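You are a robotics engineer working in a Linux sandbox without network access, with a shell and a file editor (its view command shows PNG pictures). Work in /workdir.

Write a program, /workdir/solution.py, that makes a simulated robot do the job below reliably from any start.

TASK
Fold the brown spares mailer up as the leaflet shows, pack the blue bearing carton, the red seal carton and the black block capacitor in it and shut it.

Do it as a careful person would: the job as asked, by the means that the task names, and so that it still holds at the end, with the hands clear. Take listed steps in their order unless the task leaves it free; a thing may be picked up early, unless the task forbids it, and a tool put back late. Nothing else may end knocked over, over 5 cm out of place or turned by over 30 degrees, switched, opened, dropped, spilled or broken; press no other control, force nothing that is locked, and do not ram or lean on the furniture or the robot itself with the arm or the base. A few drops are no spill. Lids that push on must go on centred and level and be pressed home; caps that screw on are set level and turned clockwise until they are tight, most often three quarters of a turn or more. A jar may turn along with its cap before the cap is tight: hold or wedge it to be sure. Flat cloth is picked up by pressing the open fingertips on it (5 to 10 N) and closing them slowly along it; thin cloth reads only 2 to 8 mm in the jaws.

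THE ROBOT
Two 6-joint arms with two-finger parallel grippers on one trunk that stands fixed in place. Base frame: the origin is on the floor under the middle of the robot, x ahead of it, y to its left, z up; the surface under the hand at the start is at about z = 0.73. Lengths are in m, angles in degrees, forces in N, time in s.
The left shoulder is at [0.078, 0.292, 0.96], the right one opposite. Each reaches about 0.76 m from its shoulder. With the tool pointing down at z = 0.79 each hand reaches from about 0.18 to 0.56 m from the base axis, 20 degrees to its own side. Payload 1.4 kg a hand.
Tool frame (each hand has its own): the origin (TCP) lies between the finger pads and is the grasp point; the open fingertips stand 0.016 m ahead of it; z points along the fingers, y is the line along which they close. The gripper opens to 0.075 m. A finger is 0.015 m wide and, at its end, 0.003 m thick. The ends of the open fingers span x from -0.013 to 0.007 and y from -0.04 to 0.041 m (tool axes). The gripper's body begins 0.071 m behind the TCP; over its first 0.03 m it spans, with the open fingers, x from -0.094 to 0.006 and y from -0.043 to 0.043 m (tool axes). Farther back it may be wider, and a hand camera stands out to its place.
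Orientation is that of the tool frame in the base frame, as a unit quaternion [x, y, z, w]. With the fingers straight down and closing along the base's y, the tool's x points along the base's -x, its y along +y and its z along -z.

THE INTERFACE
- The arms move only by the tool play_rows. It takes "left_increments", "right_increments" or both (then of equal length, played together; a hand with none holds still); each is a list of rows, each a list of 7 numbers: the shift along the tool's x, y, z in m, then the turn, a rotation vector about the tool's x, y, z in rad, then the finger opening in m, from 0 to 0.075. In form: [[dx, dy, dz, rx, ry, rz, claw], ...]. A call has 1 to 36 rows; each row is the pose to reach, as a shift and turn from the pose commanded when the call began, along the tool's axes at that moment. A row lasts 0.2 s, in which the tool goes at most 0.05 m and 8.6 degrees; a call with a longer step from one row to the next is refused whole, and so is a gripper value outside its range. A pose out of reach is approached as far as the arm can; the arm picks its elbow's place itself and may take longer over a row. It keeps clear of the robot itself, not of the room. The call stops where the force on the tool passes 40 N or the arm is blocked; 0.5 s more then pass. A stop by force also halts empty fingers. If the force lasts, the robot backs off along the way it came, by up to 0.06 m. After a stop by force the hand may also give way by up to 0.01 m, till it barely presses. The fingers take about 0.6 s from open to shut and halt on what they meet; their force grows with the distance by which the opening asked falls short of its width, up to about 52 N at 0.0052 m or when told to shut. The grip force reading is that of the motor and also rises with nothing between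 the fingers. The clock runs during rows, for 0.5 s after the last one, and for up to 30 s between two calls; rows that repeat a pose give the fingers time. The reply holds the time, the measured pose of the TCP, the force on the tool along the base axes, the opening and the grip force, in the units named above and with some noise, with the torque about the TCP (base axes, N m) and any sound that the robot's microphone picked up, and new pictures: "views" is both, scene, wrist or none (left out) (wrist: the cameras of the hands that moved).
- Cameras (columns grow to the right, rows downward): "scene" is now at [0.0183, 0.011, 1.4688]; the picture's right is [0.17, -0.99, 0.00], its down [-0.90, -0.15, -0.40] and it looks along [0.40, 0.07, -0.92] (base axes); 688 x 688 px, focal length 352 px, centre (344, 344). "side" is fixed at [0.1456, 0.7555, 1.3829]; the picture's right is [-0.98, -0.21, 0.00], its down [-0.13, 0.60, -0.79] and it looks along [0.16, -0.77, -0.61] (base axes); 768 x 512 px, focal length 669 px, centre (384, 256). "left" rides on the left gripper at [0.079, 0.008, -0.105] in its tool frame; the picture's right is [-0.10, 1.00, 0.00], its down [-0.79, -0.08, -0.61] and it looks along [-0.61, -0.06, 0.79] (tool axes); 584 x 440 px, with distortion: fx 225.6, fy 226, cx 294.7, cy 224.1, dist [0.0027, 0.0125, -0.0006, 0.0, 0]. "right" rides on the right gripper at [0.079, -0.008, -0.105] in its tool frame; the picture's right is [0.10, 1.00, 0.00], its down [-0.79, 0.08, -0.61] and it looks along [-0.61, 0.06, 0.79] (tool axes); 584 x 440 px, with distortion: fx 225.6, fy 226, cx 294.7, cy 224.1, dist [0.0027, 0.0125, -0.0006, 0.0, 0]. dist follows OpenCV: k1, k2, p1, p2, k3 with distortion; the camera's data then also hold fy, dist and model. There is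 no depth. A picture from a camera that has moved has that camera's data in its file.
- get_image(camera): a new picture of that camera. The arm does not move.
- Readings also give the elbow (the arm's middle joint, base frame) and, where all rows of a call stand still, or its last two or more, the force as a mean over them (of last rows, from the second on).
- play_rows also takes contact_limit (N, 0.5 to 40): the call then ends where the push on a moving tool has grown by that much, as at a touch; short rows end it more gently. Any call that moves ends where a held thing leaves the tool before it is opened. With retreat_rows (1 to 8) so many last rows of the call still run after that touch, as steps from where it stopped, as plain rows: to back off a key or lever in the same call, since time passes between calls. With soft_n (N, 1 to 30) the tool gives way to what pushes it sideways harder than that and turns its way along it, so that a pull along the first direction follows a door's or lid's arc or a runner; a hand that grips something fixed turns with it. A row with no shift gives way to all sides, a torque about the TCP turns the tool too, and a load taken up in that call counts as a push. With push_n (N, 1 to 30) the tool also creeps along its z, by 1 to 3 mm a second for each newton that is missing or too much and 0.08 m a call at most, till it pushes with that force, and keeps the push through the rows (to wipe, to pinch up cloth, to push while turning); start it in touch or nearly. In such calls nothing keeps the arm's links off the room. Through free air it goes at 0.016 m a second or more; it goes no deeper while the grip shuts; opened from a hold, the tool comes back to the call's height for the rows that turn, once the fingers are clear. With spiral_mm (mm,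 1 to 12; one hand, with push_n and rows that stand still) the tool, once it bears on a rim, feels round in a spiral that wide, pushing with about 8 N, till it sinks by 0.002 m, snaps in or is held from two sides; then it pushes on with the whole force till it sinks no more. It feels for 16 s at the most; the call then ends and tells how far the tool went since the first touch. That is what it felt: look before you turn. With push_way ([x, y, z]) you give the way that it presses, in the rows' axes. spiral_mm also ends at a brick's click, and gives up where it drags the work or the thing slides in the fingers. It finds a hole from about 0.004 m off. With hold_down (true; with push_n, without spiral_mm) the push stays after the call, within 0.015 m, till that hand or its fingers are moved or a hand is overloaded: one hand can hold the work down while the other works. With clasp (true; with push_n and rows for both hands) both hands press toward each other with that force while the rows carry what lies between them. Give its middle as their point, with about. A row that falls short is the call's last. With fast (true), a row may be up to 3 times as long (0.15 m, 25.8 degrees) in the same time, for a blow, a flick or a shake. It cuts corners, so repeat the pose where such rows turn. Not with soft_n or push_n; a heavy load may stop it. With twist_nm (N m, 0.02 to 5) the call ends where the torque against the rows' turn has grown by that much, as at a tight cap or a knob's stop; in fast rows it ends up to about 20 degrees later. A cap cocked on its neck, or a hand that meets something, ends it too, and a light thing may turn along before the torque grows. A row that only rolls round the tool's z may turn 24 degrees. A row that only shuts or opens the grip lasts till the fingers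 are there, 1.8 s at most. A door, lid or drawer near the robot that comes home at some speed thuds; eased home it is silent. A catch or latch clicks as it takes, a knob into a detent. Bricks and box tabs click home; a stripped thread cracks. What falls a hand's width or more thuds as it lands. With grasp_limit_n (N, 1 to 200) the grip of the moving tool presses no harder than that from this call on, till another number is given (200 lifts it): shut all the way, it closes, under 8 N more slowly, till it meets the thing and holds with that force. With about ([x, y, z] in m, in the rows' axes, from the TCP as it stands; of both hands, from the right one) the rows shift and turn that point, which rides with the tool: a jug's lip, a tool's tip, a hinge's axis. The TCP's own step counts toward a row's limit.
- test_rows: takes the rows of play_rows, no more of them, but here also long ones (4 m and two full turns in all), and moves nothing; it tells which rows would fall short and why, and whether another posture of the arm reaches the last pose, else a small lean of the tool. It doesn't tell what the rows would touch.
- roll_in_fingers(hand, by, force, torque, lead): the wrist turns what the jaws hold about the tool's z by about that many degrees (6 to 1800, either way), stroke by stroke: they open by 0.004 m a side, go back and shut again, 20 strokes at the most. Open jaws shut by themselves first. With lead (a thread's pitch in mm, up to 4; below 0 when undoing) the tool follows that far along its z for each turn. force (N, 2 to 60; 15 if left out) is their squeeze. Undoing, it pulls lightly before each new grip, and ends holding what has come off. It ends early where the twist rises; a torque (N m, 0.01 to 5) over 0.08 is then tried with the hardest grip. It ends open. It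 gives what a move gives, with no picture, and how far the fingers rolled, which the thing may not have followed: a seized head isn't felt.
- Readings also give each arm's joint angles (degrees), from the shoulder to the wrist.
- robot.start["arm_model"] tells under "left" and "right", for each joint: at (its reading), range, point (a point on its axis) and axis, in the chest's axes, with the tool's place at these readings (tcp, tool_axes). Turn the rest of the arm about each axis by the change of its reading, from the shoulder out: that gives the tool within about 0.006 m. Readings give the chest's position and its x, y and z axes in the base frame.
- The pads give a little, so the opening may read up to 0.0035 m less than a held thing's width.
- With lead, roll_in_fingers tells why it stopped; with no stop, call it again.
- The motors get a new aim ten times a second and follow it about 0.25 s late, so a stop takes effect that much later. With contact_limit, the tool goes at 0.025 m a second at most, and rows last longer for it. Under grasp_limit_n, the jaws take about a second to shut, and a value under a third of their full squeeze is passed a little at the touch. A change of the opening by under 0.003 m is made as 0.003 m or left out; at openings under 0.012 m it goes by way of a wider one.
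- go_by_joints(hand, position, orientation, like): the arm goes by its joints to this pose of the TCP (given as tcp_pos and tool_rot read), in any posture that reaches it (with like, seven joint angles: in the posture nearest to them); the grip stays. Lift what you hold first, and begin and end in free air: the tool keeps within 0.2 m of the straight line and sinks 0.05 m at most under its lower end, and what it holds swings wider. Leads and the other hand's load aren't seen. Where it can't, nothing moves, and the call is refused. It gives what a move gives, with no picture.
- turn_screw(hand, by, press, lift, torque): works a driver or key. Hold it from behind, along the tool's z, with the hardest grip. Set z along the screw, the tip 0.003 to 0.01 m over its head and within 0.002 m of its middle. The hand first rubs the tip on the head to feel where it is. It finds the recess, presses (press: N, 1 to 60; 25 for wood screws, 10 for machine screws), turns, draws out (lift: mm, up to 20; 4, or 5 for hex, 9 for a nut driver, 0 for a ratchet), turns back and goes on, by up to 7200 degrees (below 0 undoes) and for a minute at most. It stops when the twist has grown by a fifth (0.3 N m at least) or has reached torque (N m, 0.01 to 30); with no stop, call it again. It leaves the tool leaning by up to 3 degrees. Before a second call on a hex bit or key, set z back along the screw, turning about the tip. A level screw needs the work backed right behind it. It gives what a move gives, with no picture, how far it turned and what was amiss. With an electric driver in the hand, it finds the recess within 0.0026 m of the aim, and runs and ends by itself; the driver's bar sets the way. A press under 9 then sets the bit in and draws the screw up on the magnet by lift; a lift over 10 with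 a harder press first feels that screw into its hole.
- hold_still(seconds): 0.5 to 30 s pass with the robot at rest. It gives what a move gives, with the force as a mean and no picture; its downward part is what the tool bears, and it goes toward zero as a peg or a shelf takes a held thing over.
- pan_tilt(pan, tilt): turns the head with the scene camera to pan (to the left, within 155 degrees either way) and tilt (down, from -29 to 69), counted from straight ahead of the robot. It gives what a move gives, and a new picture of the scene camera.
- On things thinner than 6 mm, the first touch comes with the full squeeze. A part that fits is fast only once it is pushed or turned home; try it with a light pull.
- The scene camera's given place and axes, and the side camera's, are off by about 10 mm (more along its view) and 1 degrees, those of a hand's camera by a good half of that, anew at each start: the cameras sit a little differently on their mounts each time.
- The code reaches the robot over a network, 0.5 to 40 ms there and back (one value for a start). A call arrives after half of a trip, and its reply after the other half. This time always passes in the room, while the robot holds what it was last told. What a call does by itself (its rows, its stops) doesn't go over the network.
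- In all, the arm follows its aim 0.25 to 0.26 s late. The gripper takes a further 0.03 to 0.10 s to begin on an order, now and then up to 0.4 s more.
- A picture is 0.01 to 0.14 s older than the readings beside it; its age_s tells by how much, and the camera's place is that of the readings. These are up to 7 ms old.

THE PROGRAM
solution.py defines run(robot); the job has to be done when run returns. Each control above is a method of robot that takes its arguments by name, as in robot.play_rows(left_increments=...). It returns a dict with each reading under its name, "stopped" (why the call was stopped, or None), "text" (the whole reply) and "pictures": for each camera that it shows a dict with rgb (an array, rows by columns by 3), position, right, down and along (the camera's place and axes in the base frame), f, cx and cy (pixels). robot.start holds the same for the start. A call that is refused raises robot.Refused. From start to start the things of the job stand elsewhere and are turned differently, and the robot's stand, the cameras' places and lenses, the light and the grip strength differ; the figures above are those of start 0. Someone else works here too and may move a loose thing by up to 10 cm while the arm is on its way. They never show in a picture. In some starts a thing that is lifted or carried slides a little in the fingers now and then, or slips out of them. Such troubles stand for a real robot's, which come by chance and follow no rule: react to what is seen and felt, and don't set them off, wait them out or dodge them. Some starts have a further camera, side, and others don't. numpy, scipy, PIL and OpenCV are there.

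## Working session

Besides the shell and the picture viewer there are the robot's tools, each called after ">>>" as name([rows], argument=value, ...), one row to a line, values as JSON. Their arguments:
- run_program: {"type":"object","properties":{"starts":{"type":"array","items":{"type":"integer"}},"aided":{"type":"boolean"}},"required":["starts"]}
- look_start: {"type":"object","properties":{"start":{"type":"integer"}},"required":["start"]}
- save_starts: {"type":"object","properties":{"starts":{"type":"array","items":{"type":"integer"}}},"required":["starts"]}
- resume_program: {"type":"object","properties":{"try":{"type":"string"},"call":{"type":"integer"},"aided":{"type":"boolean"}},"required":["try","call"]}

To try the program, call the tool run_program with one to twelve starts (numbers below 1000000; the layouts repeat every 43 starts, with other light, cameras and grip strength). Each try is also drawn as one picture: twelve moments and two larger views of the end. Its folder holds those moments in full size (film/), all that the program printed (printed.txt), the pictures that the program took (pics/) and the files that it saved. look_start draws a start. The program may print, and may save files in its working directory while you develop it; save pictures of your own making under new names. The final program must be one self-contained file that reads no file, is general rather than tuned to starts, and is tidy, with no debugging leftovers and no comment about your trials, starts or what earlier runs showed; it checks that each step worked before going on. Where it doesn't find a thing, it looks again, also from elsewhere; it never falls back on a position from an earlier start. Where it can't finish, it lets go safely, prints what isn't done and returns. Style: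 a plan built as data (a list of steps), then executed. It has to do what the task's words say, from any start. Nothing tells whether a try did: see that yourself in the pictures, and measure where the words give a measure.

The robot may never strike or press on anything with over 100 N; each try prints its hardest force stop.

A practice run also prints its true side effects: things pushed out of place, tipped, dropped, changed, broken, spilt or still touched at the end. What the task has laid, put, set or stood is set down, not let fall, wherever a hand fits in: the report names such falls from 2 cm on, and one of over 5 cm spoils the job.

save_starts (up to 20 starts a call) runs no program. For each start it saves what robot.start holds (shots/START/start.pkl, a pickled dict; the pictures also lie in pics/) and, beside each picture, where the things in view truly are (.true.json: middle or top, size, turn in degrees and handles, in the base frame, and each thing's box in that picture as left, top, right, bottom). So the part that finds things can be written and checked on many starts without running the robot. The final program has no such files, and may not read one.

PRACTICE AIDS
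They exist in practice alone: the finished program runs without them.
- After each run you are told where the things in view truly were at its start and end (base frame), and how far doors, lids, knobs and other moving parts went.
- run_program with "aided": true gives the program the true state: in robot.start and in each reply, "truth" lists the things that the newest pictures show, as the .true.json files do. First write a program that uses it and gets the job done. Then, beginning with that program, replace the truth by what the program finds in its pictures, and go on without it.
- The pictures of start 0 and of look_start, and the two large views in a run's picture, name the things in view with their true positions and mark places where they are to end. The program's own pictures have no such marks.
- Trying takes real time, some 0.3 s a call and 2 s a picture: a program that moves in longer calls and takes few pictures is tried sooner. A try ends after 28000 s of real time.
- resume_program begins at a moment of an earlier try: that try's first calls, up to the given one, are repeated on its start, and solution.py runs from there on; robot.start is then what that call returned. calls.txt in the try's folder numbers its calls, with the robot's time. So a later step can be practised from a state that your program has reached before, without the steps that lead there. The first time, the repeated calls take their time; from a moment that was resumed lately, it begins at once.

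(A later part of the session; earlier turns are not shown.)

```bash
cd /workdir && ls && ls dev tools runs && cat dev/lib0.py && cat dev/kin.py && cat dev/e3.py
```

```text
dev
pics
runs
shots
solution.py
start0
tools
dev:
e1.py
e2.py
e3.py
kin.py
lib0.py

runs:
004_start5
005_start5
006_start9
007_start9
008_start29
009_start29
010_start29
011_start29
012_start29

tools:
sheet.py
tr.py
import numpy as np, os, sys, time, pickle
from scipy.spatial.transform import Rotation as Rot
np.set_printoptions(precision=4,suppress=True,linewidth=200)
def rx(a): return Rot.from_euler('x',a,degrees=True).as_matrix()
def ry(a): return Rot.from_euler('y',a,degrees=True).as_matrix()
def rz(a): return Rot.from_euler('z',a,degrees=True).as_matrix()
def pose(R=np.eye(3),p=(0,0,0)):
    T=np.eye(4);T[:3,:3]=R;T[:3,3]=p;return T
inv=np.linalg.inv
DOWN=np.diag([-1.,1,-1])
TIP=np.array([0,0,0.016])
def tip_pose(R,p): return pose(R,np.array(p)-R@TIP)
class Bot:
    def __init__(s,robot):
        s.robot=robot; s.r=robot.start; s.log=[]; s.n=0
        s.cmd={h:s.meas(h) for h in('left','right')}
        s.claw={h:min(0.075,s.r[h+'_opening']) for h in s.cmd}
        s.truth={}
        s.note()
    def note(s):
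        if 'truth' in s.r: s.truth={t['name'].replace('brown spares mailer','m'):t for t in s.r['truth']}
    def meas(s,h): return pose(Rot.from_quat(s.r[h+'_tool_rot']).as_matrix(),s.r[h+'_tcp_pos'])
    def tip(s,h): return (s.meas(h)@[*TIP,1])[:3]
    def call(s,name,**kw):
        s.r=getattr(s.robot,name)(**kw); s.n+=1; s.note()
        [print('  >>',k,v) for k,v in s.r.items() if not any(q in k for q in('left_','right_','chest','head','joints allow','truth','text','pictures','stopped','taken')) and k!='t']
        s.log.append((name,{k:v for k,v in kw.items()},{k:v for k,v in s.r.items() if k not in('pictures',)},{h:T.copy() for h,T in s.cmd.items()}))
        return s.r
    def move(s,left=None,right=None,v=0.15,w=35,hold=0,**kw):
        paths={h:p for h,p in(('left',left),('right',right)) if p is not None}
        paths={h:([p] if not isinstance(p,list) else p) for h,p in paths.items()}
        paths={h:[(q if isinstance(q,tuple) else (q,None)) for q in p] for h,p in paths.items()}
        N=max(len(p) for p in paths.values()); seq={h:[] for h in paths}
        cur={h:(s.cmd[h],s.claw[h]) for h in paths}
        for i in range(N):
            n=1;seg={}
            for h,p in paths.items():
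                T,c=p[min(i,len(p)-1)]; A,c0=cur[h]
                if T is None:T=A
                if c is None:c=c0
                d=T[:3,3]-A[:3,3]; rv=Rot.from_matrix(A[:3,:3].T@T[:3,:3]).as_rotvec()
                n=max(n,int(np.ceil(np.linalg.norm(d)/(v*.2)-1e-6)),int(np.ceil(np.degrees(np.linalg.norm(rv))/(w*.2)-1e-6)))
                seg[h]=(A,d,rv,c0,c); cur[h]=(T,c)
            for h,(A,d,rv,c0,c) in seg.items():
                for k in range(1,n+1): seq[h].append((pose(A[:3,:3]@Rot.from_rotvec(rv*k/n).as_matrix(),A[:3,3]+d*k/n),c0+(c-c0)*k/n))
        for h in seq: seq[h]+= [seq[h][-1]]*hold
        L=len(next(iter(seq.values()))); views=kw.pop('views',None)
        for a in range(0,L,36):
            args=dict(kw)
            for h in seq:
                I=inv(s.cmd[h]); rows=[]
                for T,c in seq[h][a:a+36]:
                    D=I@T; rows.append([*map(float,D[:3,3]),*map(float,Rot.from_matrix(D[:3,:3]).as_rotvec()),float(np.clip(c,0,.075))])
                args[h+'_increments']=rows; s.cmd[h],s.claw[h]=seq[h][a:a+36][-1]
            if views and a+36>=L: args['views']=views
            s.call('play_rows',**args)
            far=[(k,v) for k,v in s.r.items() if 'out of reach' in k]
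            if s.r['stopped'] or far:
                print('STOP',s.r['stopped'],far)
                for h in seq: s.cmd[h]=s.meas(h)
                break
        return s.r
    def show(s,h,tag=''):
        M=s.meas(h);C=s.cmd[h]
        print(f"{s.n} t{s.r['t']} {tag} {h[0]} tip",(s.tip(h)*1000).round(1),'err',((M[:3,3]-C[:3,3])*1000).round(1),np.degrees(Rot.from_matrix(M[:3,:3]@C[:3,:3].T).as_rotvec()).round(1),'F',s.r[h+'_force'],'op',s.r[h+'_opening'])
    def angles(s):
        print('   ',{n[2:]:t['now'] for n,t in s.truth.items() if 'now' in t and abs(t['now'])>.4}, (s.truth['m']['centre'],s.truth['m']['yaw'],s.truth['m']['tilt']) if 'm' in s.truth else '')
    def box(s):
        m=s.truth['m']; return pose(rz(m['yaw']),[*m['centre'][:2],0.73])
    def save(s): pickle.dump((s.log,s.cmd,s.claw),open('log.pkl','wb'))
def unit(v): v=np.array(v,float); return v/np.linalg.norm(v)
def frame(z,x):
    z=unit(z); x=np.array(x,float); x=unit(x-z*(x@z)); return np.column_stack([x,np.cross(z,x),z])
def sind(a): return np.sin(np.radians(a))
def cosd(a): return np.cos(np.radians(a))
def tp(B,p,z,x): return B@tip_pose(frame(z,x),np.array(p)/1e3)
SIGN={'left':1,'right':-1}
LO=np.array([-148,-88,2,-88,2,-118.]);HI=np.array([173,118,175,88,178,118.])
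def ik(h,T):
    s=SIGN[h]; x,z=T[:3,0],T[:3,2]
    W=T[:3,3]-0.1663*z-0.0442*x
    d=W-np.array([0.06,0.3*s,0.96]); a=np.arctan2(d[1],d[0])
    e=np.array([np.cos(a),np.sin(a),0]); n=np.array([-np.sin(a),np.cos(a),0])
    u=np.array([z@e,z[2]]); u/=np.linalg.norm(u)+1e-12
    r,k=np.hypot(d[0],d[1])-0.02-0.0739*u[0],d[2]-0.0739*u[1]
    L=np.hypot(r,k); A,B=0.264,0.2523
    c=(L*L-A*A-B*B)/(2*A*B); el=np.arccos(np.clip(c,-1,1))
    q2=np.arctan2(r,k)-np.arctan2(B*np.sin(el),A+B*np.cos(el))
    q3=np.degrees(el)+13.76
    q4=(np.degrees(np.arctan2(u[0],u[1]))%360)-np.degrees(q2)-q3
    q5=90+s*np.degrees(np.arcsin(np.clip(z@n,-1,1)))
    a5=np.cross(n,z); a5/=np.linalg.norm(a5)+1e-12
    q6=np.degrees(np.arctan2(np.cross(a5,x)@z,a5@x))
    return np.array([-s*np.degrees(a),np.degrees(q2),q3,q4,q5,-s*q6]),L
def fk(h,q):
    s=SIGN[h]; a=-s*q[0]; up=np.array([0,0,1.])
    e=np.array([cosd(a),sind(a),0]); n=np.cross(up,e)
    way=lambda t: sind(t)*e+cosd(t)*up
    O=np.array([0.06,0.3*s,0.96]); S=O+0.02*e; E=S+0.264*way(q[1]); J=E+0.2523*way(q[1]+q[2]-13.76)
    u=way(q[1]+q[2]+q[3]); W=J+0.0739*u; a5=np.cross(n,u)
    z=cosd(s*(q[4]-90))*u+sind(s*(q[4]-90))*n
    x=cosd(-s*q[5])*a5+sind(-s*q[5])*np.cross(z,a5)
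    T=pose(np.column_stack([x,np.cross(z,x),z]),W+0.1663*z+0.0442*x)
    return T,np.array([O,S,E,J,W,W]),np.array([-s*up,n,n,n,-s*a5,-s*z])
def jac(h,q,p):
    T,P,A=fk(h,q); return np.cross(A,p-P).T,A.T
KJ=np.array([330,360,450,16,14,11.])
def press(h,T,F):
    q=ik(h,T)[0]; Jv=jac(h,q,(T@[*TIP,1])[:3])[0]
    return fk(h,q+np.degrees(Jv.T@F/KJ))[0]
def run(robot):
    b=Bot(robot); B=b.box()
    b.move(left=(tip_pose(DOWN,[.3,.25,.9]),0.075),right=(tip_pose(DOWN,[.3,-.25,.9]),0.0),views='scene')
    z=(sind(35),0,-cosd(35)); x=(-1,0,0)
    b.move(left=tp(B,(-25,0,40),z,x))
    b.move(left=press('left',tp(B,(-25,0,7),z,x),np.array([0,0,-18])),v=.05,views='both'); b.show('left')
    def fw():
        print('      wall',b.truth.get('m front wall',{}).get('now'),'tilt',b.truth.get('m',{}).get('tilt'))
    for t,F in ((15,4),(15,7)):
        print('tilt',t,'F',F); B=b.box()
        z=(-sind(t),0,-cosd(t)); x=(1,0,0)
        T=lambda y,zz:tp(B,(60,y,zz),z,x)
        b.move(right=T(-124,40)); b.move(right=T(-124,8))
        b.move(right=T(-124,-1),v=.02,hold=2); b.show('right')
        z0=(b.tip('right')[2]-.73)*1e3+0.2
        def arc(a,R,F,Fz=0): return press('right',T(-51.6-R*cosd(a)-3,z0+R*sind(a)),B[:3,:3]@[0,F*cosd(a),-F*sind(a)-Fz])
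        b.move(right=[arc(0,63,0,1.5),arc(0,63,F,1.5)],v=.02,hold=1); b.show('right')
        for a in (0,3,6,10,15,20,30):
            b.move(right=arc(a,63,F),v=.03,views='both',hold=1); b.show('right',a); fw()
        if b.truth['m front wall']['now']>15: break
        b.move(right=T(-140,40),views='scene')
    else:
        z_=(sind(35),0,-cosd(35))
        b.move(left=press('left',tp(B,(-25,-50,7),z_,(-1,0,0)),np.array([0,0,-5])),v=.05,views='both'); b.show('left');b.angles()
        b.save(); return
    for a0 in (30,40,50):
        b.move(right=[arc(a,63,F) for a in np.linspace(a0,a0+10,4)[1:]],v=.03,views='both',hold=1); b.show('right',a0+10); fw()
    b.move(right=T(-140,60),views='both'); b.angles()
    b.save()
```

View /workdir/start0/pics/000_scene.png

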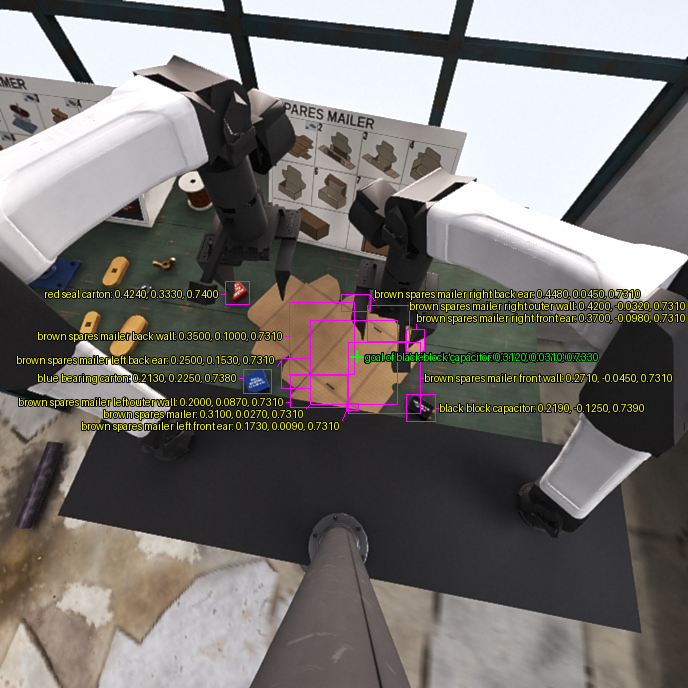

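```bash
cd /workdir && ls pics runs/012_start29 runs/012_start29/pics | head -100; python tools/tr.py | head -60; cat tools/tr.py tools/sheet.py
```

```text
pics:

runs/012_start29:
calls.txt
film
film.png
log.pkl
pics
printed.txt
solution.py

runs/012_start29/pics:
000_left.json
000_left.png
000_right.json
000_right.png
000_scene.json
000_scene.png
000_side.json
000_side.png
001_scene.json
001_scene.png
003_left.json
003_left.png
003_scene.json
003_scene.png
009_right.json
009_right.png
009_scene.json
009_scene.png
010_right.json
010_right.png
010_scene.json
010_scene.png
011_right.json
011_right.png
011_scene.json
011_scene.png
012_right.json
012_right.png
012_scene.json
012_scene.png
013_right.json
013_right.png
013_scene.json
013_scene.png
014_right.json
014_right.png
014_scene.json
014_scene.png
015_right.json
015_right.png
015_scene.json
015_scene.png
016_scene.json
016_scene.png
022_right.json
022_right.png
022_scene.json
022_scene.png
023_right.json
023_right.png
023_scene.json
023_scene.png
024_right.json
024_right.png
024_scene.json
024_scene.png
025_right.json
025_right.png
025_scene.json
025_scene.png
026_right.json
026_right.png
026_scene.json
026_scene.png
027_right.json
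027_right.png
027_scene.json
027_scene.png
028_right.json
028_right.png
028_scene.json
028_scene.png
029_scene.json
029_scene.png
030_left.json
030_left.png
030_scene.json
030_scene.png
0 [0.31, 0.027, 0.731] [0.186, 0.103, 0.003] -28.0 [0.142, 0.076] | blue  [0.213, 0.225, 0.738] [0.044, 0.044, 0.017] -56.0 | red s [0.424, 0.333, 0.74] [0.038, 0.038, 0.02] 143.0 | black [0.219, -0.125, 0.739] [0.048, 0.032, 0.019] -113.0
1 [0.464, -0.034, 0.731] [0.186, 0.103, 0.003] -136.0 [0.142, 0.076] | blue  [0.558, 0.194, 0.738] [0.044, 0.044, 0.017] -126.0 | red s [0.648, 0.232, 0.74] [0.038, 0.038, 0.02] -124.0 | black [0.427, -0.297, 0.739] [0.048, 0.032, 0.019] -13.0 | large [0.42, 0.44, 0.736] [0.104, 0.044, 0.013] -8.0 | small [0.43, 0.54, 0.736] [0.068, 0.026, 0.013] 8.0
2 [0.403, 0.047, 0.731] [0.186, 0.103, 0.003] 176.0 [0.142, 0.076] | blue  [0.493, 0.26, 0.738] [0.044, 0.044, 0.017] -147.0 | red s [0.365, 0.289, 0.74] [0.038, 0.038, 0.02] -107.0 | black [0.39, -0.307, 0.739] [0.048, 0.032, 0.019] 144.0
3 [0.405, -0.095, 0.731] [0.186, 0.103, 0.003] -55.0 [0.142, 0.076] | blue  [0.616, 0.19, 0.738] [0.044, 0.044, 0.017] 74.0 | red s [0.418, 0.234, 0.74] [0.038, 0.038, 0.02] 129.0 | black [0.382, -0.359, 0.739] [0.048, 0.032, 0.019] -150.0
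4 [0.472, 0.034, 0.731] [0.186, 0.103, 0.003] 43.0 [0.142, 0.076] | blue  [0.61, 0.291, 0.738] [0.044, 0.044, 0.017] 53.0 | red s [0.694, 0.228, 0.74] [0.038, 0.038, 0.02] 86.0 | black [0.423, -0.204, 0.739] [0.048, 0.032, 0.019] 61.0
5 [0.219, 0.015, 0.731] [0.186, 0.103, 0.003] -90.0 [0.142, 0.076] | blue  [0.466, 0.137, 0.738] [0.044, 0.044, 0.017] -54.0 | red s [0.365, 0.256, 0.74] [0.038, 0.038, 0.02] 113.0 | black [0.304, -0.255, 0.739] [0.048, 0.032, 0.019] 109.0
6 [0.312, -0.058, 0.731] [0.186, 0.103, 0.003] -74.0 [0.142, 0.076] | blue  [0.412, 0.263, 0.738] [0.044, 0.044, 0.017] -47.0 | red s [0.45, 0.169, 0.74] [0.038, 0.038, 0.02] 80.0 | black [0.291, -0.366, 0.739] [0.048, 0.032, 0.019] -10.0
7 [0.416, -0.195, 0.731] [0.186, 0.103, 0.003] -22.0 [0.142, 0.076] | blue  [0.317, 0.167, 0.738] [0.044, 0.044, 0.017] 87.0 | red s [0.533, 0.127, 0.74] [0.038, 0.038, 0.02] 5.0 | black [0.619, -0.389, 0.739] [0.048, 0.032, 0.019] 124.0
8 [0.437, 0.112, 0.731] [0.186, 0.103, 0.003] -111.0 [0.142, 0.076] | blue  [0.62, 0.433, 0.738] [0.044, 0.044, 0.017] -3.0 | red s [0.711, 0.324, 0.74] [0.038, 0.038, 0.02] -41.0 | black [0.485, -0.167, 0.739] [0.048, 0.032, 0.019] 155.0
9 [0.336, 0.01, 0.731] [0.186, 0.103, 0.003] -105.0 [0.142, 0.076] | blue  [0.563, 0.294, 0.738] [0.044, 0.044, 0.017] -39.0 | red s [0.323, 0.327, 0.74] [0.038, 0.038, 0.02] -53.0 | black [0.539, -0.209, 0.739] [0.048, 0.032, 0.019] -169.0 | large [0.32, 0.54, 0.736] [0.104, 0.044, 0.013] -8.0 | small [0.33, 0.64, 0.736] [0.068, 0.026, 0.013] 8.0
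10 [0.328, 0.025, 0.731] [0.186, 0.103, 0.003] -60.0 [0.142, 0.076] | blue  [0.374, 0.317, 0.738] [0.044, 0.044, 0.017] -32.0 | red s [0.292, 0.291, 0.74] [0.038, 0.038, 0.02] 143.0 | black [0.493, -0.227, 0.739] [0.048, 0.032, 0.019] 5.0
11 [0.405, 0.043, 0.731] [0.186, 0.103, 0.003] -130.0 [0.142, 0.076] | blue  [0.307, 0.355, 0.738] [0.044, 0.044, 0.017] 57.0 | red s [0.491, 0.312, 0.74] [0.038, 0.038, 0.02] -55.0 | black [0.549, -0.267, 0.739] [0.048, 0.032, 0.019] 175.0
12 [0.318, -0.105, 0.731] [0.186, 0.103, 0.003] -105.0 [0.142, 0.076] | blue  [0.243, 0.119, 0.738] [0.044, 0.044, 0.017] 60.0 | red s [0.56, 0.214, 0.74] [0.038, 0.038, 0.02] -97.0 | black [0.472, -0.365, 0.739] [0.048, 0.032, 0.019] 151.0
13 [0.37, 0.033, 0.731] [0.186, 0.103, 0.003] -99.0 [0.142, 0.076] | blue  [0.542, 0.305, 0.738] [0.044, 0.044, 0.017] -162.0 | red s [0.301, 0.429, 0.74] [0.038, 0.038, 0.02] 136.0 | black [0.464, -0.184, 0.739] [0.048, 0.032, 0.019] 17.0
14 [0.374, 0.055, 0.731] [0.186, 0.103, 0.003] -68.0 [0.142, 0.076] | blue  [0.268, 0.365, 0.738] [0.044, 0.044, 0.017] -29.0 | red s [0.443, 0.317, 0.74] [0.038, 0.038, 0.02] -168.0 | black [0.356, -0.275, 0.739] [0.048, 0.032, 0.019] -87.0
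15 [0.435, -0.141, 0.731] [0.186, 0.103, 0.003] -131.0 [0.142, 0.076] | blue  [0.668, 0.012, 0.738] [0.044, 0.044, 0.017] 7.0 | red s [0.475, 0.2, 0.74] [0.038, 0.038, 0.02] -75.0 | black [0.521, -0.442, 0.739] [0.048, 0.032, 0.019] 116.0
16 [0.317, -0.139, 0.731] [0.186, 0.103, 0.003] -74.0 [0.142, 0.076] | blue  [0.428, 0.222, 0.738] [0.044, 0.044, 0.017] 84.0 | red s [0.425, 0.124, 0.74] [0.038, 0.038, 0.02] 28.0 | black [0.57, -0.366, 0.739] [0.048, 0.032, 0.019] -55.0
17 [0.414, -0.034, 0.731] [0.186, 0.103, 0.003] -107.0 [0.142, 0.076] | blue  [0.564, 0.141, 0.738] [0.044, 0.044, 0.017] 61.0 | red s [0.486, 0.284, 0.74] [0.038, 0.038, 0.02] 44.0 | black [0.46, -0.33, 0.739] [0.048, 0.032, 0.019] 111.0 | large [0.42, 0.44, 0.736] [0.104, 0.044, 0.013] -8.0 | small [0.43, 0.54, 0.736] [0.068, 0.026, 0.013] 8.0
18 [0.427, 0.117, 0.731] [0.186, 0.103, 0.003] -97.0 [0.142, 0.076] | blue  [0.721, 0.392, 0.738] [0.044, 0.044, 0.017] -114.0 | red s [0.4, 0.484, 0.74] [0.038, 0.038, 0.02] 81.0 | black [0.441, -0.261, 0.739] [0.048, 0.032, 0.019] -56.0
19 [0.453, 0.036, 0.731] [0.186, 0.103, 0.003] -65.0 [0.142, 0.076] | blue  [0.46, 0.246, 0.738] [0.044, 0.044, 0.017] -89.0 | red s [0.496, 0.316, 0.74] [0.038, 0.038, 0.02] -172.0 | black [0.449, -0.331, 0.739] [0.048, 0.032, 0.019] 60.0 | large [0.42, 0.49, 0.736] [0.104, 0.044, 0.013] -8.0 | small [0.43, 0.59, 0.736] [0.068, 0.026, 0.013] 8.0
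20 [0.278, 0.091, 0.731] [0.186, 0.103, 0.003] -99.0 [0.142, 0.076] | blue  [0.234, 0.34, 0.738] [0.044, 0.044, 0.017] 145.0 | red s [0.424, 0.275, 0.74] [0.038, 0.038, 0.02] 75.0 | black [0.4, -0.139, 0.739] [0.048, 0.032, 0.019] 51.0
21 [0.249, -0.035, 0.731] [0.186, 0.103, 0.003] -95.0 [0.142, 0.076] | blue  [0.517, 0.211, 0.738] [0.044, 0.044, 0.017] 1.0 | red s [0.387, 0.171, 0.74] [0.038, 0.038, 0.02] 29.0 | black [0.236, -0.428, 0.739] [0.048, 0.032, 0.019] 103.0
22 [0.32, 0.029, 0.731] [0.186, 0.103, 0.003] -118.0 [0.142, 0.076] | blue  [0.294, 0.39, 0.738] [0.044, 0.044, 0.017] 175.0 | red s [0.549, 0.314, 0.74] [0.038, 0.038, 0.02] 79.0 | black [0.476, -0.25, 0.739] [0.048, 0.032, 0.019] -111.0
23 [0.347, -0.127, 0.731] [0.186, 0.103, 0.003] -111.0 [0.142, 0.076] | blue  [0.569, 0.077, 0.738] [0.044, 0.044, 0.017] 22.0 | red s [0.49, 0.145, 0.74] [0.038, 0.038, 0.02] 141.0 | black [0.364, -0.419, 0.739] [0.048, 0.032, 0.019] -123.0
24 [0.416, -0.067, 0.731] [0.186, 0.103, 0.003] -22.0 [0.142, 0.076] | blue  [0.587, 0.373, 0.738] [0.044, 0.044, 0.017] -113.0 | red s [0.583, 0.209, 0.74] [0.038, 0.038, 0.02] 33.0 | black [0.307, -0.237, 0.739] [0.048, 0.032, 0.019] -66.0
25 [0.428, -0.097, 0.731] [0.186, 0.103, 0.003] -114.0 [0.142, 0.076] | blue  [0.459, 0.213, 0.738] [0.044, 0.044, 0.017] 10.0 | red s [0.29, 0.055, 0.74] [0.038, 0.038, 0.02] 105.0 | black [0.601, -0.376, 0.739] [0.048, 0.032, 0.019] -124.0
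26 [0.455, -0.121, 0.731] [0.186, 0.103, 0.003] -39.0 [0.142, 0.076] | blue  [0.542, 0.338, 0.738] [0.044, 0.044, 0.017] -98.0 | red s [0.622, 0.225, 0.74] [0.038, 0.038, 0.02] -148.0 | black [0.378, -0.363, 0.739] [0.048, 0.032, 0.019] -118.0
27 [0.466, 0.011, 0.731] [0.186, 0.103, 0.003] -135.0 [0.142, 0.076] | blue  [0.289, 0.19, 0.738] [0.044, 0.044, 0.017] 66.0 | red s [0.437, 0.299, 0.74] [0.038, 0.038, 0.02] -156.0 | black [0.399, -0.21, 0.739] [0.048, 0.032, 0.019] 119.0
28 [0.41, 0.118, 0.731] [0.186, 0.103, 0.003] -97.0 [0.142, 0.076] | blue  [0.576, 0.326, 0.738] [0.044, 0.044, 0.017] -89.0 | red s [0.343, 0.375, 0.74] [0.038, 0.038, 0.02] -26.0 | black [0.433, -0.174, 0.739] [0.048, 0.032, 0.019] 50.0
29 [0.42, -0.002, 0.731] [0.186, 0.103, 0.003] -89.0 [0.142, 0.076] | blue  [0.528, 0.243, 0.738] [0.044, 0.044, 0.017] 72.0 | red s [0.53, 0.33, 0.74] [0.038, 0.038, 0.02] -118.0 | black [0.648, -0.285, 0.739] [0.048, 0.032, 0.019] 131.0 | large [0.42, 0.49, 0.736] [0.104, 0.044, 0.013] -8.0
30 [0.448, 0.095, 0.731] [0.186, 0.103, 0.003] -42.0 [0.142, 0.076] | blue  [0.588, 0.451, 0.738] [0.044, 0.044, 0.017] -142.0 | red s [0.319, 0.472, 0.74] [0.038, 0.038, 0.02] 104.0 | black [0.578, -0.158, 0.739] [0.048, 0.032, 0.019] 131.0
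31 [0.39, 0.012, 0.731] [0.186, 0.103, 0.003] 73.0 [0.142, 0.076] | blue  [0.295, 0.384, 0.738] [0.044, 0.044, 0.017] 135.0 | red s [0.305, 0.294, 0.74] [0.038, 0.038, 0.02] -173.0 | black [0.391, -0.312, 0.739] [0.048, 0.032, 0.019] 51.0
32 [0.42, -0.128, 0.731] [0.186, 0.103, 0.003] -105.0 [0.142, 0.076] | blue  [0.496, 0.119, 0.738] [0.044, 0.044, 0.017] -148.0 | red s [0.462, 0.213, 0.74] [0.038, 0.038, 0.02] 20.0 | black [0.563, -0.391, 0.739] [0.048, 0.032, 0.019] -97.0
33 [0.29, -0.101, 0.731] [0.186, 0.103, 0.003] -85.0 [0.142, 0.076] | blue  [0.423, 0.133, 0.738] [0.044, 0.044, 0.017] -51.0 | red s [0.294, 0.2, 0.74] [0.038, 0.038, 0.02] 115.0 | black [0.275, -0.404, 0.739] [0.048, 0.032, 0.019] 148.0
34 [0.299, -0.023, 0.731] [0.186, 0.103, 0.003] -113.0 [0.142, 0.076] | blue  [0.519, 0.165, 0.738] [0.044, 0.044, 0.017] -145.0 | red s [0.329, 0.259, 0.74] [0.038, 0.038, 0.02] 81.0 | black [0.273, -0.291, 0.739] [0.048, 0.032, 0.019] -48.0
35 [0.461, 0.079, 0.731] [0.186, 0.103, 0.003] -72.0 [0.142, 0.076] | blue  [0.688, 0.344, 0.738] [0.044, 0.044, 0.017] 25.0 | red s [0.497, 0.319, 0.74] [0.038, 0.038, 0.02] 109.0 | black [0.634, -0.219, 0.739] [0.048, 0.032, 0.019] -169.0 | large [0.42, 0.54, 0.736] [0.104, 0.044, 0.013] -8.0 | small [0.43, 0.64, 0.736] [0.068, 0.026, 0.013] 8.0 | steel [0.545, 0.555, 0.735] [0.028, 0.028, 0.01] -90.0
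36 [0.461, -0.106, 0.731] [0.186, 0.103, 0.003] -93.0 [0.142, 0.076] | blue  [0.65, 0.131, 0.738] [0.044, 0.044, 0.017] 47.0 | red s [0.477, 0.258, 0.74] [0.038, 0.038, 0.02] 161.0 | black [0.566, -0.325, 0.739] [0.048, 0.032, 0.019] -75.0
37 [0.553, -0.106, 0.731] [0.186, 0.103, 0.003] 117.0 [0.142, 0.076] | blue  [0.434, 0.212, 0.738] [0.044, 0.044, 0.017] -121.0 | red s [0.41, 0.309, 0.74] [0.038, 0.038, 0.02] 72.0 | black [0.353, -0.346, 0.739] [0.048, 0.032, 0.019] 45.0
38 [0.453, -0.14, 0.731] [0.186, 0.103, 0.003] -147.0 [0.142, 0.076] | blue  [0.521, 0.116, 0.738] [0.044, 0.044, 0.017] -116.0 | red s [0.369, 0.212, 0.74] [0.038, 0.038, 0.02] -140.0 | black [0.386, -0.38, 0.739] [0.048, 0.032, 0.019] -157.0
39 [0.472, -0.137, 0.731] [0.186, 0.103, 0.003] -92.0 [0.142, 0.076] | blue  [0.622, 0.194, 0.738] [0.044, 0.044, 0.017] 92.0 | red s [0.685, 0.038, 0.74] [0.038, 0.038, 0.02] 64.0 | black [0.337, -0.323, 0.739] [0.048, 0.032, 0.019] -13.0 | large [0.42, 0.39, 0.736] [0.104, 0.044, 0.013] -8.0 | small [0.43, 0.49, 0.736] [0.068, 0.026, 0.013] 8.0 | steel [0.545, 0.405, 0.735] [0.028, 0.028, 0.01] -90.0
40 [0.414, -0.054, 0.731] [0.186, 0.103, 0.003] -126.0 [0.142, 0.076] | blue  [0.482, 0.225, 0.738] [0.044, 0.044, 0.017] 73.0 | red s [0.465, 0.304, 0.74] [0.038, 0.038, 0.02] -37.0 | black [0.513, -0.388, 0.739] [0.048, 0.032, 0.019] -131.0 | large [0.42, 0.44, 0.736] [0.104, 0.044, 0.013] -8.0 | small [0.43, 0.54, 0.736] [0.068, 0.026, 0.013] 8.0
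41 [0.421, 0.096, 0.731] [0.186, 0.103, 0.003] -121.0 [0.142, 0.076] | blue  [0.578, 0.328, 0.738] [0.044, 0.044, 0.017] 56.0 | red s [0.392, 0.373, 0.74] [0.038, 0.038, 0.02] -19.0 | black [0.493, -0.184, 0.739] [0.048, 0.032, 0.019] 49.0
42 [0.444, -0.011, 0.731] [0.186, 0.103, 0.003] -133.0 [0.142, 0.076] | blue  [0.447, 0.301, 0.738] [0.044, 0.044, 0.017] -174.0 | red s [0.557, 0.287, 0.74] [0.038, 0.038, 0.02] -11.0 | black [0.503, -0.345, 0.739] [0.048, 0.032, 0.019] 94.0 | large [0.42, 0.49, 0.736] [0.104, 0.044, 0.013] -8.0 | small [0.43, 0.59, 0.736] [0.068, 0.026, 0.013] 8.0
{'name': 'brown spares mailer', 'centre': [0.31, 0.027, 0.731], 'size': [0.186, 0.103, 0.003], 'yaw': -28.0, 'tilt': 0, 'foot_top_z': [0.73, 0.733], 'box': [303, 260, 444, 351]}
{'name': 'blue bearing carton', 'centre': [0.213, 0.225, 0.738], 'size': [0.044, 0.044, 0.017], 'yaw': -56.0, 'tilt': 0, 'foot_top_z': [0.73, 0.747], 'box': [393, 391, 440, 437]}
{'name': 'brown spares mailer inside', 'top': [0.312, 0.031, 0.733], 'size': [0.142, 0.076], 'yaw': -28.0}
{'name': 'red seal carton', 'centre': [0.424, 0.333, 0.74], 'size': [0.038, 0.038, 0.02], 'yaw': 143.0, 'tilt': 0, 'foot_top_z': [0.73, 0.75], 'box': [193, 432, 241, 481]}
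{'name': 'black block capacitor', 'centre': [0.219, -0.125, 0.739], 'size': [0.048, 0.032, 0.019], 'yaw': -113.0, 'tilt': 0, 'foot_top_z': [0.73, 0.749], 'box': [432, 230, 464, 260]}
{'name': 'brown spares mailer front wall', 'centre': [0.271, -0.045, 0.731], 'moves': 'turns', 'axis': [-0.88, 0.48, 0.0], 'pivot': [0.286, -0.018, 0.731], 'now': 0.0, 'shut_open': [90.0, 0.0], 'box': [352, 243, 468, 310]}
{'name': 'brown spares mailer left front ear', 'centre': [0.173, 0.009, 0.731], 'handles': [[0.16, 0.021, 0.731]], 'moves': 'turns', 'axis': [0.48, 0.88, 0.0], 'pivot': [0.191, -0.003, 0.731], 'now': -0.0, 'shut_open': [90.0, 0.0], 'box': [444, 289, 473, 322]}
{'name': 'brown spares mailer right front ear', 'centre': [0.37, -0.098, 0.731], 'handles': [[0.387, -0.103, 0.731]], 'moves': 'turns', 'axis': [-0.48, -0.88, 0.0], 'pivot': [0.349, -0.089, 0.731], 'now': -0.0, 'shut_open': [90.0, 0.0], 'box': [333, 236, 376, 260]}
{'name': 'brown spares mailer left outer wall', 'centre': [0.2, 0.087, 0.731], 'moves': 'turns', 'axis': [0.48, 0.88, 0.0], 'pivot': [0.228, 0.072, 0.731], 'now': -0.0, 'shut_open': [90.0, 0.0], 'box': [399, 311, 468, 374]}
{'name': 'brown spares mailer back wall', 'centre': [0.35, 0.1, 0.731], 'moves': 'turns', 'axis': [0.88, -0.48, 0.0], 'pivot': [0.335, 0.073, 0.731], 'now': -0.0, 'shut_open': [90.0, 0.0], 'box': [273, 293, 398, 377]}
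{'name': 'brown spares mailer right outer wall', 'centre': [0.42, -0.032, 0.731], 'moves': 'turns', 'axis': [-0.48, -0.88, 0.0], 'pivot': [0.392, -0.017, 0.731], 'now': -0.0, 'shut_open': [90.0, 0.0], 'box': [274, 244, 350, 293]}
{'name': 'brown spares mailer left wall top', 'centre': [0.17, 0.104, 0.731], 'moves': 'turns', 'axis': [0.48, 0.88, 0.0], 'pivot': [0.173, 0.102, 0.731], 'now': -0.0, 'shut_open': [90.0, 0.0], 'box': [439, 346, 465, 374]}
{'name': 'brown spares mailer left back ear', 'centre': [0.25, 0.153, 0.731], 'handles': [[0.234, 0.157, 0.731]], 'moves': 'turns', 'axis': [0.48, 0.88, 0.0], 'pivot': [0.271, 0.144, 0.731], 'now': 0.0, 'shut_open': [90.0, 0.0], 'box': [369, 350, 422, 387]}
{'name': 'brown spares mailer right wall top', 'centre': [0.451, -0.049, 0.731], 'moves': 'turns', 'axis': [-0.48, -0.88, 0.0], 'pivot': [0.448, -0.047, 0.731], 'now': -0.0, 'shut_open': [90.0, 0.0], 'box': [273, 243, 319, 274]}
{'name': 'brown spares mailer right back ear', 'centre': [0.448, 0.045, 0.731], 'handles': [[0.461, 0.034, 0.731]], 'moves': 'turns', 'axis': [-0.48, -0.88, 0.0], 'pivot': [0.429, 0.058, 0.731], 'now': 0.0, 'shut_open': [90.0, 0.0], 'box': [261, 282, 303, 314]}
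{'name': 'brown spares mailer left inner wall', 'centre': [0.14, 0.12, 0.731], 'handles': [[0.119, 0.131, 0.731]], 'moves': 'turns', 'axis': [0.48, 0.88, 0.0], 'pivot': [0.167, 0.105, 0.731], 'now': -0.0, 'shut_open': [90.0, 0.0], 'box': [442, 353, 464, 384]}
{'brown spares mailer left wall top', 'brown spares mailer right inner wall', 'brown spares mailer right wall top', 'red seal carton', 'brown spares mailer left inner wall', 'brown spares mailer left outer wall', 'brown spares mailer left lid wing', 'brown spares mailer right outer wall', 'brown spares mailer front wall', 'blue bearing carton', 'brown spares mailer inside', 'brown spares mailer right front ear', 'brown spares mailer tuck flap', 'brown spares mailer left back ear', 'brown spares mailer right back ear', 'brown spares mailer back wall', 'small former block', 'steel clamp collar', 'black block capacitor', 'brown spares mailer lid', 'brown spares mailer left front ear', 'large former block', 'brown spares mailer right lid wing', 'brown spares mailer'}
import json,glob,sys
def truth(s):
    T={}
    for f in glob.glob(f'/workdir/shots/{s}/pics/*.true.json'):
        for t in json.load(open(f))['things']:
            T.setdefault(t['name'],t)
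    return T
if __name__=='__main__':
    for s in range(43):
        T=truth(s)
        m=T['brown spares mailer']
        print(s,m['centre'],m['size'],m['yaw'],T.get('brown spares mailer inside',{}).get('size'),'|',' | '.join(f"{n[:5]} {T[n]['centre']} {T[n]['size']} {T[n]['yaw']}" for n in T if 'mailer' not in n))
    for n,t in truth(0).items(): print(t)
    names=set()
    for s in range(43): names|=set(truth(s))
    print(names)
import sys,glob
from PIL import Image,ImageDraw
# usage: sheet.py out cols scale files...
out,cols,sc=sys.argv[1],int(sys.argv[2]),float(sys.argv[3]); fs=sys.argv[4:]
ims=[]
for f in fs:
    im=Image.open(f).convert('RGB')
    if 'left' in f.split('/')[-1] or 'right' in f.split('/')[-1]: im=im.rotate(180)
    im=im.resize((int(im.width*sc),int(im.height*sc)),Image.LANCZOS); ImageDraw.Draw(im).text((3,3),f.split('/')[-1],fill=(255,255,0)); ims.append(im)
w=max(i.width for i in ims);h=max(i.height for i in ims)
W=Image.new('RGB',(w*cols,h*((len(ims)+cols-1)//cols)))
for i,im in enumerate(ims): W.paste(im,((i%cols)*w,(i//cols)*h))
W.save(out)
```

```bash
cd /workdir && mkdir -p /tmp/v && python tools/sheet.py /tmp/v/a.png 2 1.3 runs/012_start29/pics/010_right.png runs/012_start29/pics/012_right.png runs/012_start29/pics/003_left.png runs/012_start29/pics/015_right.png; tail -60 runs/012_start29/printed.txt; python -c "
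from PIL import Image
im=Image.open('shots/29/pics/000_side.png'); print(im.size)"; ls shots/29/pics
```

```text
3 t7.5  l tip [407.9  40.2 731.9] err [ 3.6 -5.9 12.8] [-1.8 -0.5 -0.2] F [-5.8, 5.7, 25.0] op 0.0749
tilt 15 F 4
6 t13.4  r tip [297.2 -65.2 731.9] err [ 0.1 -0.9  2.9] [-0.4 -0.1 -0.2] F [0.3, 0.0, 8.6] op 0.0
7 t15.4  r tip [305.1 -65.  732.7] err [-13.1  -4.3  -1. ] [-0.6  3.3 -0.5] F [-2.8, 0.0, 3.2] op 0.0
8 t16.3 0 r tip [305.2 -64.7 732.8] err [-13.7  -4.7  -1.5] [-0.7  3.3 -0.4] F [-2.9, -0.9, 1.1] op 0.0
      wall 0.0 tilt 0
9 t17.3 3 r tip [305.2 -64.6 734.6] err [-13.7  -4.5  -2.9] [-0.7  3.3 -0.4] F [-2.3, -0.7, -1.7] op 0.0
      wall 1.5 tilt 0
10 t18.3 6 r tip [305.5 -64.7 737.6] err [-13.5  -4.5  -3.1] [-0.7  3.2 -0.4] F [-2.4, -1.8, -1.2] op 0.0
      wall 4.1 tilt 0
11 t19.3 10 r tip [316.3 -61.1 743.8] err [-3.6 -0.9 -1.2] [-0.   0.8 -0.2] F [-1.2, 0.3, -0.9] op 0.0
      wall 0.6 tilt 0
12 t20.3 15 r tip [318.1 -59.6 748.8] err [-2.6  0.7 -1.4] [ 0.3  0.3 -0.1] F [0.0, -0.3, -0.7] op 0.0
      wall 0.6 tilt 0
13 t21.2 20 r tip [317.9 -61.9 753.4] err [-3.8 -1.1 -1.8] [-0.4  0.9  0.2] F [-1.4, -0.4, -1.1] op 0.0
      wall 0.6 tilt 0
14 t22.4 30 r tip [322.7 -61.3 764. ] err [-2.4  0.  -0.7] [0.1 0.1 0. ] F [-0.3, 0.8, -0.2] op 0.0
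      wall 0.6 tilt 0
tilt 15 F 7
18 t26.7  r tip [297.8 -66.5 731.7] err [-0.4 -0.2  2.7] [-0.3 -0.2 -0.1] F [-1.9, -1.0, 7.7] op 0.0
19 t29.4  r tip [309.7 -68.3 732.8] err [-21.4  -8.9  -3.1] [-1.5  5.3 -0.7] F [-4.4, -1.8, 0.8] op 0.0
20 t30.4 0 r tip [310.6 -68.7 733.3] err [-21.2 -10.   -3.2] [-1.8  5.5 -0.8] F [-4.8, -1.5, 0.0] op 0.0
      wall 0.6 tilt 0
21 t31.4 3 r tip [310.6 -68.5 735.5] err [-21.   -9.6  -4.1] [-1.6  5.3 -0.9] F [-3.8, -2.0, -1.3] op 0.0
      wall 2.5 tilt 0
22 t32.4 6 r tip [310.9 -68.3 738.6] err [-20.8  -9.2  -4.1] [-1.6  5.1 -0.7] F [-3.8, -0.4, -0.7] op 0.0
      wall 5.3 tilt 0
23 t33.3 10 r tip [325.3 -62.8 746. ] err [-7.3 -3.7 -0.9] [-0.4  1.7  0.1] F [-1.4, 0.5, -1.3] op 0.0
      wall 0.6 tilt 0
24 t34.3 15 r tip [326.8 -62.5 750.4] err [-6.4 -3.  -1.5] [-0.3  1.1  0.3] F [-2.0, -1.5, -1.2] op 0.0
      wall 0.6 tilt 0
25 t35.3 20 r tip [326.1 -64.  754.8] err [-7.6 -3.9 -1.9] [-0.9  1.5  0.5] F [-2.1, 1.6, 0.3] op 0.0
      wall 0.6 tilt 0
26 t36.5 30 r tip [334.1 -61.9 765.3] err [-2.  -1.  -0.5] [-0.2  0.5  0.5] F [-0.2, 0.2, 0.2] op 0.0
      wall 0.6 tilt 0
28 t39.0  l tip [375.5  21.7 736.8] err [10.1 -5.9  4.5] [-1.7 -2.1 -0.1] F [1.7, 0.3, 3.1] op 0.0749
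    {'front wall': 0.5} ([0.395, -0.014, 0.732], -84.0, 0)
(768, 512)
000_left.json
000_left.png
000_left.true.json
000_right.json
000_right.png
000_right.true.json
000_scene.json
000_scene.png
000_scene.true.json
000_side.json
000_side.png
000_side.true.json
```

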